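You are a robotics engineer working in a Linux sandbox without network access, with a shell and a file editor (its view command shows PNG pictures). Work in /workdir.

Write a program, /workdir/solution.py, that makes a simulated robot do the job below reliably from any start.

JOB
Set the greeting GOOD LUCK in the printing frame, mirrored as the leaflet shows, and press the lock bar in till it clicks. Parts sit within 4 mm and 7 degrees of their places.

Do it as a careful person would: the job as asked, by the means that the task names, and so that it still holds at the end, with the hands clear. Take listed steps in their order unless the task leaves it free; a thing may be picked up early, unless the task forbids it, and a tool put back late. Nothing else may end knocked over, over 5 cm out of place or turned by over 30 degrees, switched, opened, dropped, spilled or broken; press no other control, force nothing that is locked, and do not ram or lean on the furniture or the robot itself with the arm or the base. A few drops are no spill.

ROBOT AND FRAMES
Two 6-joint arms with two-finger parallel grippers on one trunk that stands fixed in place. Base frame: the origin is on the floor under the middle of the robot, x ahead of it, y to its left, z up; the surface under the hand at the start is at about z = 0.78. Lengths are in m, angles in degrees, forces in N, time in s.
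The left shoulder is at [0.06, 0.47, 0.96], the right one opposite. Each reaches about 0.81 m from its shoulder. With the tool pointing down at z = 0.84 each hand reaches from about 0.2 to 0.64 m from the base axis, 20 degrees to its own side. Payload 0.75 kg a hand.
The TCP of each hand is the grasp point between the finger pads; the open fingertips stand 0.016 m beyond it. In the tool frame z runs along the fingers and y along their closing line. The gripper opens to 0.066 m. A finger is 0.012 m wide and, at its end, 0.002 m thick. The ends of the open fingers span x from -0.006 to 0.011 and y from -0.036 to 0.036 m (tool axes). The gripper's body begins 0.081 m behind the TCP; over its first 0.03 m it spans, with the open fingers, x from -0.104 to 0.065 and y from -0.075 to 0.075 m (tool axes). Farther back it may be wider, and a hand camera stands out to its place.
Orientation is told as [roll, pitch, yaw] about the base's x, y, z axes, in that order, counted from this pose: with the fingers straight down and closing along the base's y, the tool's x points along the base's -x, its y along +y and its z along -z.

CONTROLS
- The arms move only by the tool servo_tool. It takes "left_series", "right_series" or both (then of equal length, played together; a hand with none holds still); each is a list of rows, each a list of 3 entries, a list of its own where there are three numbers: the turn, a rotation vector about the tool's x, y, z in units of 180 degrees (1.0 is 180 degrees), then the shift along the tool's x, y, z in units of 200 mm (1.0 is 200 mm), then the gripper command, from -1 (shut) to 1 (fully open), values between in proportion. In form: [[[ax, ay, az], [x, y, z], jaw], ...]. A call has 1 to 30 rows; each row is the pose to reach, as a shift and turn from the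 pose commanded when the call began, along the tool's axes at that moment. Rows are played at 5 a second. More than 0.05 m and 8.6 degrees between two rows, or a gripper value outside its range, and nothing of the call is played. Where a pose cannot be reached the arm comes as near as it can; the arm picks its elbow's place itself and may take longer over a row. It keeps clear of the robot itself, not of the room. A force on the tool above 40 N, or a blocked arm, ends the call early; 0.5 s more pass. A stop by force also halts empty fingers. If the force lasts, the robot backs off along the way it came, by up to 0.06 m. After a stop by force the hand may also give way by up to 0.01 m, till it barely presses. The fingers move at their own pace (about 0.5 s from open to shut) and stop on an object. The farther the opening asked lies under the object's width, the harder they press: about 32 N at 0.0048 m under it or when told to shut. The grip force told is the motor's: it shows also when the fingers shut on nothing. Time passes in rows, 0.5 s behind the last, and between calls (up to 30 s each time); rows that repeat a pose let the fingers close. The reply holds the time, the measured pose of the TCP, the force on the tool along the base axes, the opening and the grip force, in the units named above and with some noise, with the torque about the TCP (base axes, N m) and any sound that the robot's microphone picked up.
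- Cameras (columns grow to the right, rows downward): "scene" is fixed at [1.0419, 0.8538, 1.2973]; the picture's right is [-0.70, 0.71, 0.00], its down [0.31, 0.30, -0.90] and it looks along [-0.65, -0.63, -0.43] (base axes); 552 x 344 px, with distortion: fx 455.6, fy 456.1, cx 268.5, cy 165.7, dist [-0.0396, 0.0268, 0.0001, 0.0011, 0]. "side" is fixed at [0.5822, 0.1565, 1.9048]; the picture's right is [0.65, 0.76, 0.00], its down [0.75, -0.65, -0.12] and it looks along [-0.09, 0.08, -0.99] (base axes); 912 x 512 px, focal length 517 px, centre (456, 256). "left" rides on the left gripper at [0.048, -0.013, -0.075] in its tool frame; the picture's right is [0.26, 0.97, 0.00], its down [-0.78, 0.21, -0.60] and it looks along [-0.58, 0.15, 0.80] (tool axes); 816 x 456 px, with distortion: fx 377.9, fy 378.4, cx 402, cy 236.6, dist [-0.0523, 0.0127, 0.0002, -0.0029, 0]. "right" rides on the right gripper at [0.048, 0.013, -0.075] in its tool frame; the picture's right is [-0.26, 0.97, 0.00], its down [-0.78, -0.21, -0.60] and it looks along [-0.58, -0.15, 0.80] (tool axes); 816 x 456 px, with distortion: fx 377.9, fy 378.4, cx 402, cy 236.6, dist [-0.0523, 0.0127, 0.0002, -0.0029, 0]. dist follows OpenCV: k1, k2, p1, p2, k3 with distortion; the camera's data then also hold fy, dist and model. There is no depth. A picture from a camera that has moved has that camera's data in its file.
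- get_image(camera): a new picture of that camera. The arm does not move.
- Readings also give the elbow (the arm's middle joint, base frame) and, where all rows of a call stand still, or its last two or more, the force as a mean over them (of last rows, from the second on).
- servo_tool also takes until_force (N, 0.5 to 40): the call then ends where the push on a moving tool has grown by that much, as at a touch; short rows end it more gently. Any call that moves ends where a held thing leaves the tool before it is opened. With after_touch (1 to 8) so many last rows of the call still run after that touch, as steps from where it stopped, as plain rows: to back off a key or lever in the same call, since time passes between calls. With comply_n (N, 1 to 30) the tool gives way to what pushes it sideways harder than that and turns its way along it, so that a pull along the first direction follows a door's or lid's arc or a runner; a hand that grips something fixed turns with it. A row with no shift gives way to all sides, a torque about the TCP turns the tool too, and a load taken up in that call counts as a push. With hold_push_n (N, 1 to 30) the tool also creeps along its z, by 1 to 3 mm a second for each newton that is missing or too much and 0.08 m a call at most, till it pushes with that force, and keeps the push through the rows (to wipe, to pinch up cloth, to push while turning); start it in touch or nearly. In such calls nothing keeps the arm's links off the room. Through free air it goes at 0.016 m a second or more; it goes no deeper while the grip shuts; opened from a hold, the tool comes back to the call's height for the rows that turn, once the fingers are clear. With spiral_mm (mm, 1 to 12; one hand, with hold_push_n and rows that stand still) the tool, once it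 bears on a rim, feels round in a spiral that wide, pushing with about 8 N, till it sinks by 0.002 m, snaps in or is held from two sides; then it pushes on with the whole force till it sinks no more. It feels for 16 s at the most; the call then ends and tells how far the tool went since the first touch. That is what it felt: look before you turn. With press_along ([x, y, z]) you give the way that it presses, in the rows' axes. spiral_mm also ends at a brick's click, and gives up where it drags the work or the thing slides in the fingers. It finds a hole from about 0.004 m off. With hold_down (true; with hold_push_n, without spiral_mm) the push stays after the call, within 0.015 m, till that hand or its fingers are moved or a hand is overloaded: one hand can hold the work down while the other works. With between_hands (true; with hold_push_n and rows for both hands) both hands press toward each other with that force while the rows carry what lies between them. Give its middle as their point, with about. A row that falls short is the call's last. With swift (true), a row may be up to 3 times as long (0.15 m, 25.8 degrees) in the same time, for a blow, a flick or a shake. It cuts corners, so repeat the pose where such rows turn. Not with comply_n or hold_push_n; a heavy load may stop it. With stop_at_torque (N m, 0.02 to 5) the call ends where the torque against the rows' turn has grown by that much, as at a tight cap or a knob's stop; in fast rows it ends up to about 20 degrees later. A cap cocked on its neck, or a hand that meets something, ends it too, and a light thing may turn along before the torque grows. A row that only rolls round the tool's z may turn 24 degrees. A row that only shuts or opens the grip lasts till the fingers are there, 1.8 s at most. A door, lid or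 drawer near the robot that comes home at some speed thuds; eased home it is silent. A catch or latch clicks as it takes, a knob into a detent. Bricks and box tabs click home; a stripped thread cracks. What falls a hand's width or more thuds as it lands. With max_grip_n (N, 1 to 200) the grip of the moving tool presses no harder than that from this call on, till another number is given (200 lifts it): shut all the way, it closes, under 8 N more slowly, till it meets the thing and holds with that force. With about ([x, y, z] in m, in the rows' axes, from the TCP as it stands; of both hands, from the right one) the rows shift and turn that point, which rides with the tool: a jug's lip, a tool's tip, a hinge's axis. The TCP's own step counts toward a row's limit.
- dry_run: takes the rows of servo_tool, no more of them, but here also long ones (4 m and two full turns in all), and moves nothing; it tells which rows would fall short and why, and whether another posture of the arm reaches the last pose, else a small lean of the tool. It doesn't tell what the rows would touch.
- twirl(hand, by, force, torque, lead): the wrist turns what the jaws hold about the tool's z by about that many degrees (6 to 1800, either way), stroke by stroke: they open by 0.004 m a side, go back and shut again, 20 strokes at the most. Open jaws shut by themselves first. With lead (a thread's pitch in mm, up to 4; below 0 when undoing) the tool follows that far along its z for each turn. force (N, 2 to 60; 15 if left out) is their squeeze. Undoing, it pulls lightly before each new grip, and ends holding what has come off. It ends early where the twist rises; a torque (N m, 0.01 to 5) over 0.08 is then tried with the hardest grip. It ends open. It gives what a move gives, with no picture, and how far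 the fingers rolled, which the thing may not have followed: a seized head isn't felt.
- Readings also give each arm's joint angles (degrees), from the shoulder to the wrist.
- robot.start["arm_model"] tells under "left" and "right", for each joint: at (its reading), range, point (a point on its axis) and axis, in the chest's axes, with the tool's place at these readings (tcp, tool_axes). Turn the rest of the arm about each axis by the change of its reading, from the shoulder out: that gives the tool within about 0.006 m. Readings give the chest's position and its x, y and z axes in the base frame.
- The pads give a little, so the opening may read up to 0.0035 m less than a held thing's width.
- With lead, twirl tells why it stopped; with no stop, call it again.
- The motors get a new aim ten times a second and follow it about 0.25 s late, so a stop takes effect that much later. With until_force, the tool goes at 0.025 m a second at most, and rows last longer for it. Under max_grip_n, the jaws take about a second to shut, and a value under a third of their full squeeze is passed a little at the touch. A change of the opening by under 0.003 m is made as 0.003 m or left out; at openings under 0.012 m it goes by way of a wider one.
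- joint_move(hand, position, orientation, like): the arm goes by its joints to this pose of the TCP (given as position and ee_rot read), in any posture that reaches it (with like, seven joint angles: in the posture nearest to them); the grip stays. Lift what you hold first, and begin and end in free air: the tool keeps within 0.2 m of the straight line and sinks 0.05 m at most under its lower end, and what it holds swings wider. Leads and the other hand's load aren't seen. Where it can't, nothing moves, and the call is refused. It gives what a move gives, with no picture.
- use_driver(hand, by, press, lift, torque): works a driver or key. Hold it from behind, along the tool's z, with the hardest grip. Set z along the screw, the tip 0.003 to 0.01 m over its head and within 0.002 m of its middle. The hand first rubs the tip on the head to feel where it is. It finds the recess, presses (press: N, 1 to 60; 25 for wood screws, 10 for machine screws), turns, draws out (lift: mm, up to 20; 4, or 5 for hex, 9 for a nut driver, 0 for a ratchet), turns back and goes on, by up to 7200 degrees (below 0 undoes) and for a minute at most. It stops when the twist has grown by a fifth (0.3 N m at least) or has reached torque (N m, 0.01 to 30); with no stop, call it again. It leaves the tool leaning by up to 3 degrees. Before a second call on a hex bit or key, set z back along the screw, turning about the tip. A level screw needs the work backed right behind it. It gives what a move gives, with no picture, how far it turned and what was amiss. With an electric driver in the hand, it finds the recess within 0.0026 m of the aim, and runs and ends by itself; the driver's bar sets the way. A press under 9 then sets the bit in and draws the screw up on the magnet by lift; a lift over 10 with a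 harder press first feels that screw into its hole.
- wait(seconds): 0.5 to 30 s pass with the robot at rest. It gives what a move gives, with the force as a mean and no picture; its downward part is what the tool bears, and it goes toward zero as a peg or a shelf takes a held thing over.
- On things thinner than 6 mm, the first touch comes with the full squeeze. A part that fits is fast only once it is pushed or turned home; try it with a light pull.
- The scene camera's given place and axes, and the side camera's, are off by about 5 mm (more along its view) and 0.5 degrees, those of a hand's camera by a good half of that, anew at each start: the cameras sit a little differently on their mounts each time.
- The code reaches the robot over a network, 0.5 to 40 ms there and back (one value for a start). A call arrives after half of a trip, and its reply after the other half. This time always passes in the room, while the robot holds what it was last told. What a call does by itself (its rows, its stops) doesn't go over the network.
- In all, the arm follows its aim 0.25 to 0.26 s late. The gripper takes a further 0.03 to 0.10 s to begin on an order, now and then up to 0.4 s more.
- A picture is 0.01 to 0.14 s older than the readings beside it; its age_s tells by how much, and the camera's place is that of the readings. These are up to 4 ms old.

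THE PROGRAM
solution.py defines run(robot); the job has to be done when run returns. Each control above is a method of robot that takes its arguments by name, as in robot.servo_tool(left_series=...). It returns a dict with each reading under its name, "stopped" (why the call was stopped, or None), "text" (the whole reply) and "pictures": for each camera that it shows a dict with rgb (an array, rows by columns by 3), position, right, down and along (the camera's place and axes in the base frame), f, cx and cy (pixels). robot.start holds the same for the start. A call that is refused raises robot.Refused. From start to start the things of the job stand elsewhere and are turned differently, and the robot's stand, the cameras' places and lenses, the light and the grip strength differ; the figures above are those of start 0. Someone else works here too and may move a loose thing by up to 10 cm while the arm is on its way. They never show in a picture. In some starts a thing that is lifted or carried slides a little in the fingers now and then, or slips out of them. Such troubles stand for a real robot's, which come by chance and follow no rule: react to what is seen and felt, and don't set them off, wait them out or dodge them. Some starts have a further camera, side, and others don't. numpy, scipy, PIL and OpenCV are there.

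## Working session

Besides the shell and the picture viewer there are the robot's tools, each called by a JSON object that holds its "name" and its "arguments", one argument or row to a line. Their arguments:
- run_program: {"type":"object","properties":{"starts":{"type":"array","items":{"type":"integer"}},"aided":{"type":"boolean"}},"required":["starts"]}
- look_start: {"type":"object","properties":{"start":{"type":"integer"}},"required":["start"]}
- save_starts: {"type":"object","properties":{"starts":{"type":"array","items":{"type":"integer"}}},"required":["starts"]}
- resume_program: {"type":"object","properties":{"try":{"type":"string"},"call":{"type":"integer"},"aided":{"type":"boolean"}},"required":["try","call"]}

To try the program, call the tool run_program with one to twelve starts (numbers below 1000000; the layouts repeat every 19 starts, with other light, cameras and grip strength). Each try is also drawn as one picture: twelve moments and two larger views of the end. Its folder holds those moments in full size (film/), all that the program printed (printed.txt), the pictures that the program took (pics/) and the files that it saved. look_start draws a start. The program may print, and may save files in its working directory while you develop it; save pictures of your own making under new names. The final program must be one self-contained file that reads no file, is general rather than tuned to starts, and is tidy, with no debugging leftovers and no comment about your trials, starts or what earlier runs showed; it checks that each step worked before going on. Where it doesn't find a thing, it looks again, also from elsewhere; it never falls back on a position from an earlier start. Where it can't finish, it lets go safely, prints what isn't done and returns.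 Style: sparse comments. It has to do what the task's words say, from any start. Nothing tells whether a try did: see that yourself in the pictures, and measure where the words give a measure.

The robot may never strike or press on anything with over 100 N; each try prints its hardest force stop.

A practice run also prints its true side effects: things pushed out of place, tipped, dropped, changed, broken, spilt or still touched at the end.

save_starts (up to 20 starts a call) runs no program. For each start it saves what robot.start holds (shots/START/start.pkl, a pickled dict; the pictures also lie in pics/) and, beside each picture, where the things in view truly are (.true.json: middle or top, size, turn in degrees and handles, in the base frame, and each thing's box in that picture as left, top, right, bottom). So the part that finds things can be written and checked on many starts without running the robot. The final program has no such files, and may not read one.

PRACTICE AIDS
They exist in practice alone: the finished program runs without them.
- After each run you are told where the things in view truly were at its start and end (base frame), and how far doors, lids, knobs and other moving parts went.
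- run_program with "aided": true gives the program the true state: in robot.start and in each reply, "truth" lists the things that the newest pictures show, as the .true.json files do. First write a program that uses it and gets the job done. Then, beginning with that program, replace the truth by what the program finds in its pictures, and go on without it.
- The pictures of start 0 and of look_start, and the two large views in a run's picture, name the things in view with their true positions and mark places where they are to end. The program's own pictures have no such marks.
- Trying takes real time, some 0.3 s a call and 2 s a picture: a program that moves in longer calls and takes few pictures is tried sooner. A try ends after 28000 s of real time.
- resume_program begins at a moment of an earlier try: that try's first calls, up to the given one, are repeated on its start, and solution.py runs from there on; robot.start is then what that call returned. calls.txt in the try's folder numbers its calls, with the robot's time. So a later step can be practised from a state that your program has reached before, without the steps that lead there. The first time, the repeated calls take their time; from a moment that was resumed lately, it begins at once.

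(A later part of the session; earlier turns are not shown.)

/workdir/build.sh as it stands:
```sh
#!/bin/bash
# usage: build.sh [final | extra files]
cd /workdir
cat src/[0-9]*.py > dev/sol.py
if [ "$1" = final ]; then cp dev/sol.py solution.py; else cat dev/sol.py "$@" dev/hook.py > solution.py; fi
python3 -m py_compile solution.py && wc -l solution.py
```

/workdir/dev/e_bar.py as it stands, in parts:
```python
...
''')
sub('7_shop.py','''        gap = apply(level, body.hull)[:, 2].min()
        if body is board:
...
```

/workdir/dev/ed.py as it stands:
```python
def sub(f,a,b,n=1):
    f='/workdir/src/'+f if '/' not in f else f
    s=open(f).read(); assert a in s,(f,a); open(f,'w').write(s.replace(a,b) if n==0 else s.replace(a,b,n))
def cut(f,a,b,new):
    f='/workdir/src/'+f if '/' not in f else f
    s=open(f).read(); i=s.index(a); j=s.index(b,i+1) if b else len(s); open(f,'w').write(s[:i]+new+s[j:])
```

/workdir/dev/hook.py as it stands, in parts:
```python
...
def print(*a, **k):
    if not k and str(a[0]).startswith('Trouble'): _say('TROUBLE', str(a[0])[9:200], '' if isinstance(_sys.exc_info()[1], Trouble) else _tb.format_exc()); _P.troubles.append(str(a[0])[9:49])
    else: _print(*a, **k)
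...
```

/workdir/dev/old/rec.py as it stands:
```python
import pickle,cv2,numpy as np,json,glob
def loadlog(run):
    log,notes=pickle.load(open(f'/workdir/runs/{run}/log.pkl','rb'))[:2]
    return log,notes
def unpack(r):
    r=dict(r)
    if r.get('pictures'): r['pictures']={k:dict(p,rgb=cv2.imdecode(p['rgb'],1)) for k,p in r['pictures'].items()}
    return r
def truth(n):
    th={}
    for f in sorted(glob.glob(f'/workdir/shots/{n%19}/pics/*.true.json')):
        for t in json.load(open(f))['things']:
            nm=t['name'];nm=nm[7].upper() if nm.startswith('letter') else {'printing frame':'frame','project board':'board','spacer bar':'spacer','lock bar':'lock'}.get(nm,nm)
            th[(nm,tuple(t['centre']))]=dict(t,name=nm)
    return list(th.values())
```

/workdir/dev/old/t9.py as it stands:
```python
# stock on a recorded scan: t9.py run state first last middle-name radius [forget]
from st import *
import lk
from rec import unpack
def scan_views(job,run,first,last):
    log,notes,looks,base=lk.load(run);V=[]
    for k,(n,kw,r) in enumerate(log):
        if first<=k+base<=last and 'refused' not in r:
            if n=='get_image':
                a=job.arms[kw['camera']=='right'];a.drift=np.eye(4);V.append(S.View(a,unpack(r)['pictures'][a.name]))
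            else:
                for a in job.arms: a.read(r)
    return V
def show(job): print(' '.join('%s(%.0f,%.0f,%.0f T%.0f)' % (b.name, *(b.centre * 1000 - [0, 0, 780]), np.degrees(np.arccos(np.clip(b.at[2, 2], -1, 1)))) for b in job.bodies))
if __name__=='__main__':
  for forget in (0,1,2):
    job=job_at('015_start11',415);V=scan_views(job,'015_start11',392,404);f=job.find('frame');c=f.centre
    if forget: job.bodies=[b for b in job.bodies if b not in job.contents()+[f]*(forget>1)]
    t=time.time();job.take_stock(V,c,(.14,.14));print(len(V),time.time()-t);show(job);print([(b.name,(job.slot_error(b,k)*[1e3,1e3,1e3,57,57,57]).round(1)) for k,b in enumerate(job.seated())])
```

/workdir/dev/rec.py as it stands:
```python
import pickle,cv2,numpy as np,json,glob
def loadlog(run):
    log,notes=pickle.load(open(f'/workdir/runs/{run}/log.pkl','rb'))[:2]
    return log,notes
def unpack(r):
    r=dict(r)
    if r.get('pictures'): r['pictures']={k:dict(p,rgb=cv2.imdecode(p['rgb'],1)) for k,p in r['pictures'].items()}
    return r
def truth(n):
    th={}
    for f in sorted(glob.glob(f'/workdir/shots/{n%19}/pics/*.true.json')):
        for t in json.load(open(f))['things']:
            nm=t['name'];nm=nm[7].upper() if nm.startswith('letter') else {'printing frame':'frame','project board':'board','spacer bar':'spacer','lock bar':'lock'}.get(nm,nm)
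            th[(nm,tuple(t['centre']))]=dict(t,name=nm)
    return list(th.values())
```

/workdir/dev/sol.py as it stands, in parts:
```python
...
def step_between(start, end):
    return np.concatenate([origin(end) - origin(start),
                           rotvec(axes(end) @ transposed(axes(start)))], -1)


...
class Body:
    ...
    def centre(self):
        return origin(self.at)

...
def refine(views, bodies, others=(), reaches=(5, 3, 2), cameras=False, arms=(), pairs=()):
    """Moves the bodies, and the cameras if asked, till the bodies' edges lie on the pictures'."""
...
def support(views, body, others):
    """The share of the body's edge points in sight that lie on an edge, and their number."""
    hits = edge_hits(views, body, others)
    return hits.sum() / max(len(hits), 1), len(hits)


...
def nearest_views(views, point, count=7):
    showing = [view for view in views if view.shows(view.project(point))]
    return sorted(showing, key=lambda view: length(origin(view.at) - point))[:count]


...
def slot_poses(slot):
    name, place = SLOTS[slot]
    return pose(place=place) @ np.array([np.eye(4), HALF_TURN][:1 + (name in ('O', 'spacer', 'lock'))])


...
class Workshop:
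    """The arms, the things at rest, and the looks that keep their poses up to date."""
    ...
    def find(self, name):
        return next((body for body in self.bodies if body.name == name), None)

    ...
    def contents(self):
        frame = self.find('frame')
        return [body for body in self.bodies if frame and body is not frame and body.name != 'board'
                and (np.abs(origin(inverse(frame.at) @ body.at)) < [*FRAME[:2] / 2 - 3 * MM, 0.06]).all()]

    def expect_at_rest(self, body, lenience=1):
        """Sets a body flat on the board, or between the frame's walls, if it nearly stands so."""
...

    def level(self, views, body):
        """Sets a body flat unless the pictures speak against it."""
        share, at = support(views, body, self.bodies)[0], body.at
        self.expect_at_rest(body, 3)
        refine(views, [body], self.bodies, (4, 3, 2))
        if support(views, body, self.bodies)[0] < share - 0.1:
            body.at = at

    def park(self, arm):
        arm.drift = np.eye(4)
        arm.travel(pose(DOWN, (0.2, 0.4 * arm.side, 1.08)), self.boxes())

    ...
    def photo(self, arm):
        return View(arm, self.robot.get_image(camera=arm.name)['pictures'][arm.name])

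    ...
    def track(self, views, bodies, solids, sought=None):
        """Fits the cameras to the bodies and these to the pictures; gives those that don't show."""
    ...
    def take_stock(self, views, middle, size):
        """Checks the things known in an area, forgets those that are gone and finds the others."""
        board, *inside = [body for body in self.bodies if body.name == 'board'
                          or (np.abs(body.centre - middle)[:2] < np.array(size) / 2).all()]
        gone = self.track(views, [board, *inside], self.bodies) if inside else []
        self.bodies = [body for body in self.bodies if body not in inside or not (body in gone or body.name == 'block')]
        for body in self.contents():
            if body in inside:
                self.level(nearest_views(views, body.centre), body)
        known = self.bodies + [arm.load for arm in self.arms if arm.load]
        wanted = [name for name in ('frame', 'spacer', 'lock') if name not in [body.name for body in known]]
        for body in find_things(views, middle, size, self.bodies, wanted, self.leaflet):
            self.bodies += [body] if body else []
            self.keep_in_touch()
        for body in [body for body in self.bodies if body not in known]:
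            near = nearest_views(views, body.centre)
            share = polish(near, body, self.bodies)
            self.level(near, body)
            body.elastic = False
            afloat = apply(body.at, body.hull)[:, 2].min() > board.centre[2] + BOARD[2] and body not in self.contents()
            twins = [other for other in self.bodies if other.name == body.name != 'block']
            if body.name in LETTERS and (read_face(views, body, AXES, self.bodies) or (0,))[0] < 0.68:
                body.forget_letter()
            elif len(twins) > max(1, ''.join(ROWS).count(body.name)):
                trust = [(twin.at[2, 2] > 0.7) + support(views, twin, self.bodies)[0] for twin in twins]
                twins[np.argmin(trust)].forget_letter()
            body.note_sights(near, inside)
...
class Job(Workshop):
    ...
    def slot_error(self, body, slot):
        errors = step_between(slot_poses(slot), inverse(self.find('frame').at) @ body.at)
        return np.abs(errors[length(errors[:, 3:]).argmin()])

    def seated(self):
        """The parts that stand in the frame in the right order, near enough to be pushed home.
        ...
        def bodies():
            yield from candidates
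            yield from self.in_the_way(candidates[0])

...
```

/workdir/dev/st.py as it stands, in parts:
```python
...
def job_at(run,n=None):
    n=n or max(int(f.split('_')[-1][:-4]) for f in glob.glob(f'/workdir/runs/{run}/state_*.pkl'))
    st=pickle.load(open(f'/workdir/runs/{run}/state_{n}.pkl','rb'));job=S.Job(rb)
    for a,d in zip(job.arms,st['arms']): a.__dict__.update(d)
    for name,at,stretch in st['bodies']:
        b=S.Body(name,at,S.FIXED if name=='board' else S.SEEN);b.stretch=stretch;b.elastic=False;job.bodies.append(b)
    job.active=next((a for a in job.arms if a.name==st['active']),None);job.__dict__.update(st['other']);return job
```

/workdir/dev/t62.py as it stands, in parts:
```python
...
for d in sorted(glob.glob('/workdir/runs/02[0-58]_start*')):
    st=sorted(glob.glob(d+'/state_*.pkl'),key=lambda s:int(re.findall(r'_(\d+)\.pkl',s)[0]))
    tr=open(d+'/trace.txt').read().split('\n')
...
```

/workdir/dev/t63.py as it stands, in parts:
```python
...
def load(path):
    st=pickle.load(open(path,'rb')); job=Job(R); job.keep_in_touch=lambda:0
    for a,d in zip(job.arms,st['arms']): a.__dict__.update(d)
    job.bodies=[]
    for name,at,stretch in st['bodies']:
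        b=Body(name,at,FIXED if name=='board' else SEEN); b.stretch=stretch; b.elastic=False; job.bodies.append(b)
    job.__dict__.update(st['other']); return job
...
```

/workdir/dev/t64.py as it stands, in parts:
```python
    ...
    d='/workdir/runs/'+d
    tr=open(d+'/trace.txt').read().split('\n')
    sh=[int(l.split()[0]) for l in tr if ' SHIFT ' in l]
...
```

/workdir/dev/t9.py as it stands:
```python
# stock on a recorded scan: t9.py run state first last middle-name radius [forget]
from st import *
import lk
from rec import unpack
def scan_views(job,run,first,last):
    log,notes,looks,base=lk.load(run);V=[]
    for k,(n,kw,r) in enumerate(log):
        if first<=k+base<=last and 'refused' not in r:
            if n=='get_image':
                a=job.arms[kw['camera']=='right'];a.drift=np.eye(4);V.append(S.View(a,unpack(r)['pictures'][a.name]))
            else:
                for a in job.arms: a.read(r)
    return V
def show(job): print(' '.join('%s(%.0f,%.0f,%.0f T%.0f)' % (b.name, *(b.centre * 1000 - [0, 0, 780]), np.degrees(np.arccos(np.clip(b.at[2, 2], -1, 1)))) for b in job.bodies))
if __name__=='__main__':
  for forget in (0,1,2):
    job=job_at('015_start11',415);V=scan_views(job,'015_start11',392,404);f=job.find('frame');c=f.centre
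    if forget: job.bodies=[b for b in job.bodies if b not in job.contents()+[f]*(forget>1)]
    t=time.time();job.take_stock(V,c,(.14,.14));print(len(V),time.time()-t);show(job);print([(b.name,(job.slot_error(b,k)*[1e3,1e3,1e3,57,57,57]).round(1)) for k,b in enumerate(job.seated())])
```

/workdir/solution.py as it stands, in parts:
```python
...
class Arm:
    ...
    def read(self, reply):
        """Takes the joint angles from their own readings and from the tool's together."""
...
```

View /workdir/pics/m2.png

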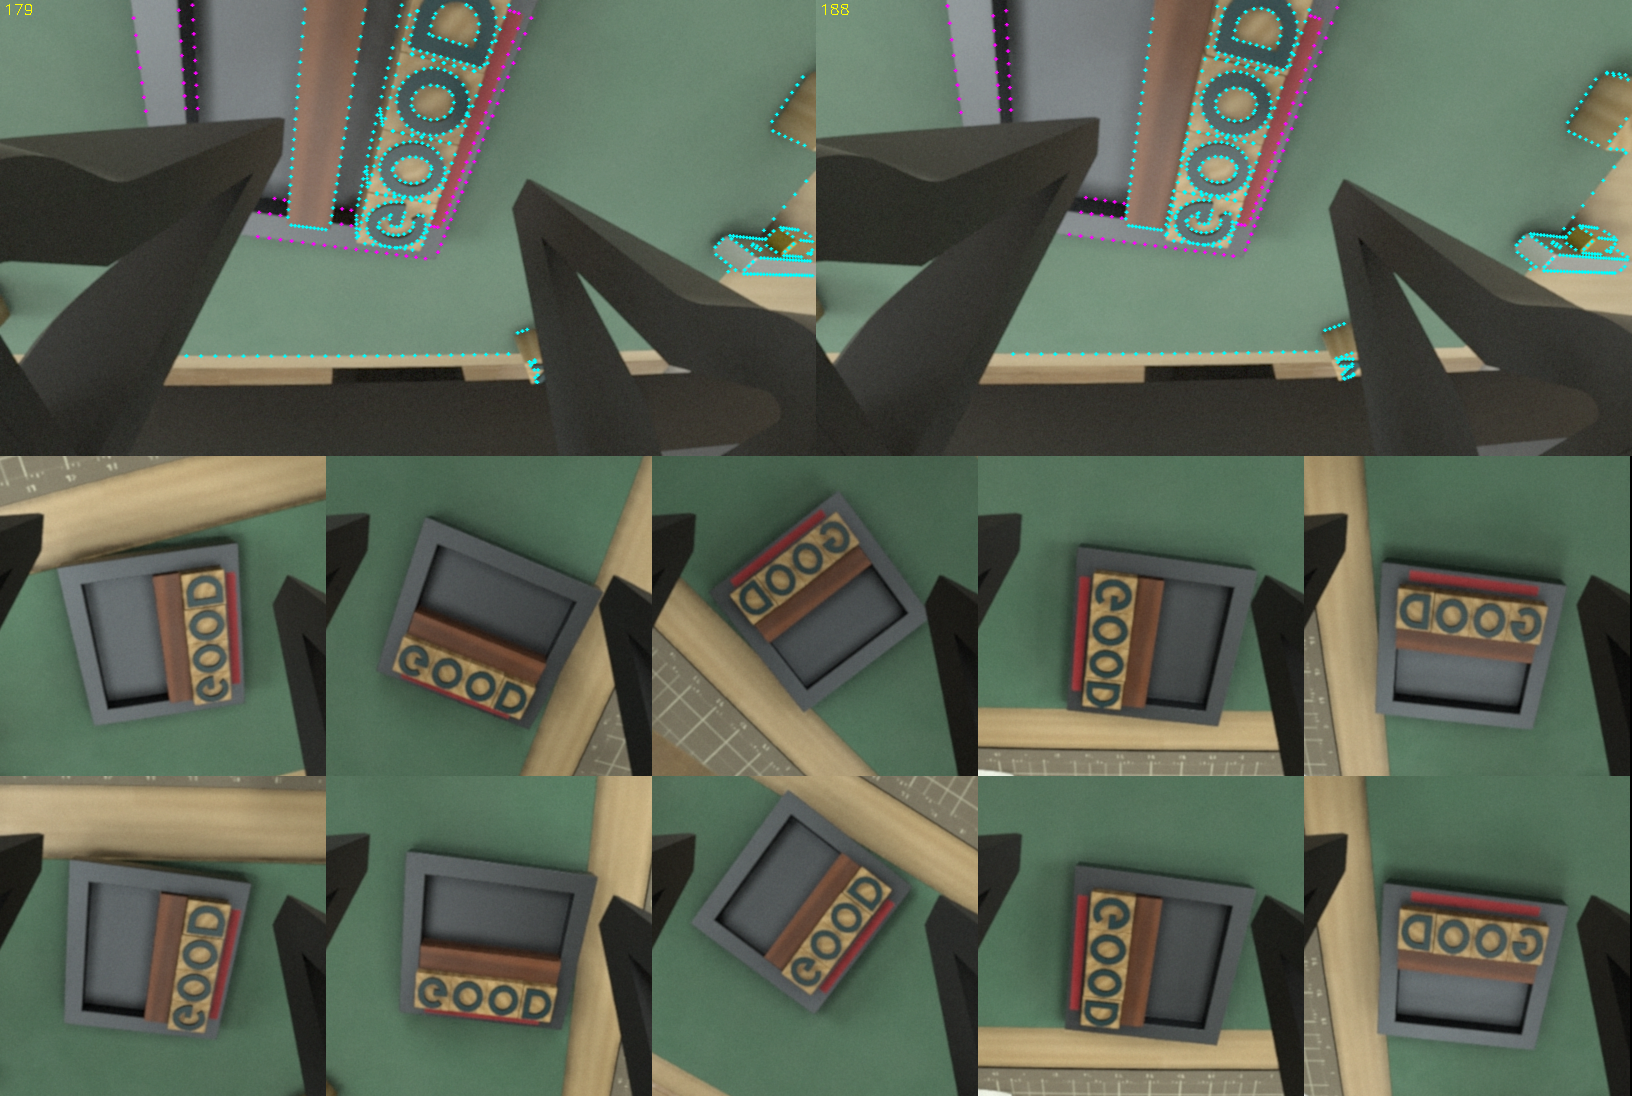

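```bash
cd /workdir/dev; export OMP_NUM_THREADS=1; ls ../runs/033_start189 | grep state | sort -t_ -k2 -n | sed -n 6,10p; cat > t69.py <<'E'
from t9 import *
run='033_start189'
for st,a,b in ((188,189,202),(202,203,216)):
  for forget in (0,1):
    job=job_at(run,st);job.keep_in_touch=lambda:0;V=scan_views(job,run,a,b);f=job.find('frame');sp=job.find('spacer')
    if forget: job.bodies.remove(sp)
    old=S.Workshop.level
    def lv(self,views,body):
        if body.name=='spacer':
            e=lambda:(S.step_between(f.at@S.slot_poses(4),body.at)*[1e3,1e3,1e3,57,57,57]).round(1)
            pick=lambda E:E[np.abs(E[:,5]).argmin()]
            print(' level before',pick(e()),'%.2f/%d'%S.support(views,body,self.bodies)); at=body.at
            self.expect_at_rest(body,3); print('  rest',pick(e()),'%.2f/%d'%S.support(views,body,self.bodies)); S.refine(views,[body],self.bodies,(4,3,2)); print('  refined',pick(e()),'%.2f/%d'%S.support(views,body,self.bodies))
            body.at=at
        old(self,views,body)
    S.Workshop.level=lv
    job.take_stock(V,np.r_[f.centre[:2],.795],(.24,.24));S.Workshop.level=old
    print(st,forget,[(b.name,b.centre*1000) for b in job.bodies if b.name=='spacer'],len(job.seated()))
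E
python3 t69.py
```

```text
state_160.pkl
state_177.pkl
state_188.pkl
state_202.pkl
state_216.pkl
 level before [-0.2  0.6  4.9 -0.9 -7.1 -0.2] 0.65/349
  rest [-0.2  0.6  4.9 -0.9 -7.1 -0.2] 0.65/349
  refined [-0.2  0.6  3.9 -0.5 -5.7 -0.1] 0.66/337
188 0 [('spacer', array([395.8,  74.5, 805.8]))] 4
 level before [ 0.   0.6  0.5 -1.3  0.2  0.2] 0.86/329
  rest [ 0.   0.6 -0.  -0.   0.   0.2] 0.86/302
  refined [ 0.1  0.7  0.4 -0.1  0.   0.2] 0.84/318
188 1 [('spacer', array([396.1,  74.7, 802.3]))] 5
 level before [-0.3  0.7  3.5 -0.4 -5.5 -0.1] 0.67/350
  rest [-0.3  0.7  0.  -0.  -0.  -0.1] 0.83/312
  refined [ 0.1  0.7  0.5 -0.2  0.   0.1] 0.87/314
202 0 [('spacer', array([396.1,  74.7, 802.3]))] 5
 level before [ 0.   0.5  0.6 -1.8  0.4  0.2] 0.89/314
  rest [ 0.   0.5 -0.  -0.   0.   0.2] 0.89/302
  refined [ 0.1  0.7  0.4 -0.1  0.1  0.1] 0.86/314
202 1 [('spacer', array([396.1,  74.7, 802.3]))] 5
```

```bash
cd /workdir/dev; export OMP_NUM_THREADS=1; cp sol.py sol_old.py; python3 - <<'E'
from ed import *
cut('7_shop.py','    def level(self, views, body):','    def park','''    def level(self, views, body, lenience=3, loss=0.1):
        """Sets a body flat unless its fit to the pictures loses more than that."""
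        share, at = support(views, body, self.bodies)[0], body.at
        self.expect_at_rest(body, lenience)
        refine(views, [body], self.bodies, (4, 3, 2))
        if support(views, body, self.bodies)[0] < share - loss:
            body.at = at

''')
sub('7_shop.py','''                self.level(nearest_views(views, body.centre), body)
''','''                near = nearest_views(views, body.centre)
                self.level(near, body)
                self.level(near, body, lenience=6, loss=-0.1)
''')
E
cd ..; ./build.sh; cd dev; cat > t70.py <<'E'
from t9 import *
import re,os
cases=[]
for d in sorted(glob.glob('/workdir/runs/0[123]*_start*')):
    run=os.path.basename(d)
    if not os.path.exists(d+'/trace.txt') or int(run[:3])<17: continue
    states=sorted(int(f.split('_')[-1][:-4]) for f in glob.glob(d+'/state_*.pkl'))
    for l in open(d+'/trace.txt'):
        m=re.match(r' *(\d+) +\d+ stock \d+s 5 @(-?\d+),(-?\d+),(\d+)',l)
        if not m: continue
        B=[(n,*map(int,p)) for n,*p in re.findall(r'(\w+)\((-?\d+),(-?\d+),(-?\d+) T(\d+)',l)]
        f=next((b for b in B if b[0]=='frame'),None)
        if not f or np.hypot(f[1]-int(m[2]),f[2]-int(m[3]))>int(m[4]): continue
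        z={'spacer':22,'lock':19}
        odd=[b for b in B if b[0] not in('frame','board') and np.hypot(b[1]-f[1],b[2]-f[2])<55 and (b[4]%90>3 or b[3]>z.get(b[0],25)+2)]
        if odd and int(m[1]) in states: cases.append((run,int(m[1]),int(m[2]),int(m[3]),int(m[4]),odd))
for run,n,x,y,r,odd in cases:
    try:
        job=job_at(run,n);job.keep_in_touch=lambda:0;log,_,_,base=lk.load(run)
        pics=[i+base for i,c in enumerate(log) if c[0]=='get_image' and i+base<=n][-5:]
        V=scan_views(job,run,pics[0]-1,n); job.track(V,[job.find('board'),job.find('frame')],job.bodies); out=[]
        for b in job.contents():
            near=S.nearest_views(V,b.centre); job.level(near,b); at=b.at; s=S.support(near,b,job.bodies)[0]; job.level(near,b,6,-0.1)
            if b.at is not at: out.append('%s dz %.1f s %.2f->%.2f'%(b.name,(b.centre[2]-at[2,3])*1000,s,S.support(near,b,job.bodies)[0]))
        print(run,n,odd,'CHANGED' if out else 'kept',out,flush=True)
    except Exception as e: print(run,n,'err',repr(e)[:80])
E
timeout 560 python3 t70.py
```

```text
2330 solution.py
023_start123 203 [('spacer', 421, 56, 26, 6)] kept []
023_start123 217 [('spacer', 421, 56, 25, 4)] kept []
033_start189 202 [('spacer', 396, 75, 26, 6)] kept []
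```

```bash
cd /workdir/dev; export OMP_NUM_THREADS=1; sed -i 's/int(run\[:3\])<17/int(run[:3])>=17/; s/runs\/0\[123\]\*/runs\/0[01]*/' t70.py; timeout 400 python3 t70.py | cut -c1-200; python3 - <<'E'
from t9 import *
for run,st,a,b in (('033_start189',188,189,202),):
    job=job_at(run,st);job.keep_in_touch=lambda:0;V=scan_views(job,run,a,b);f=job.find('frame')
    job.take_stock(V,np.r_[f.centre[:2],.795],(.24,.24)); print([(b.name,(job.slot_error(b,k)*[1e3,1e3,1e3,57,57,57]).round(1)) for k,b in enumerate(job.seated())])
E
```

```text
[('G', array([0.2, 0.2, 0.3, 0. , 0.1, 0.4])), ('O', array([0.4, 0.5, 0.3, 0. , 0. , 0.1])), ('O', array([0.5, 0.6, 0.3, 0. , 0. , 0.2])), ('D', array([1.1, 0.1, 0.2, 0. , 0. , 0. ])), ('spacer', array([0.1, 0.7, 0.5, 0.1, 0. , 0.2]))]
```

```bash
cd /workdir; ./build.sh final; awk 'length>120' solution.py; cp -r src dev/src_034; python3 - <<'E'
import ast,re
src=open('/workdir/solution.py').read(); t=ast.parse(src)
names=[n.name for n in ast.walk(t) if isinstance(n,(ast.FunctionDef,ast.ClassDef))]+[x.id for n in t.body if isinstance(n,ast.Assign) for tg in n.targets for x in ast.walk(tg) if isinstance(x,ast.Name)]
print('unused:',[n for n in names if len(re.findall(r'\b'+n+r'\b',src))<2 and n not in('run','__init__')])
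print([l.strip() for l in src.split('\n') if '#' in l and '-----' not in l])
E
```

```text
2207 solution.py
unused: []
["# The frame's x runs along its rows and its y toward the red stripe; z = 0 is its floor.", "# Each block's width and the middle lines of its mirrored letter, in mm.", '# How far a pose may be off: shift and turn.', "# Hand frame: the tool's axes, between the fingertips. Rows: z, back x, front x, inner y, outer y.", "# Joint offsets, the camera's mount, and the give of the joints under load.", '# Strokes are darker than the wood. An L must show this best, since the borders of a plain face have its shape.', "firm = HELD * [1, 1, 1, 1, 0.08 if load.name == 'lock' else 1, 1]  # the rounded knob shows its roll poorly"]
```

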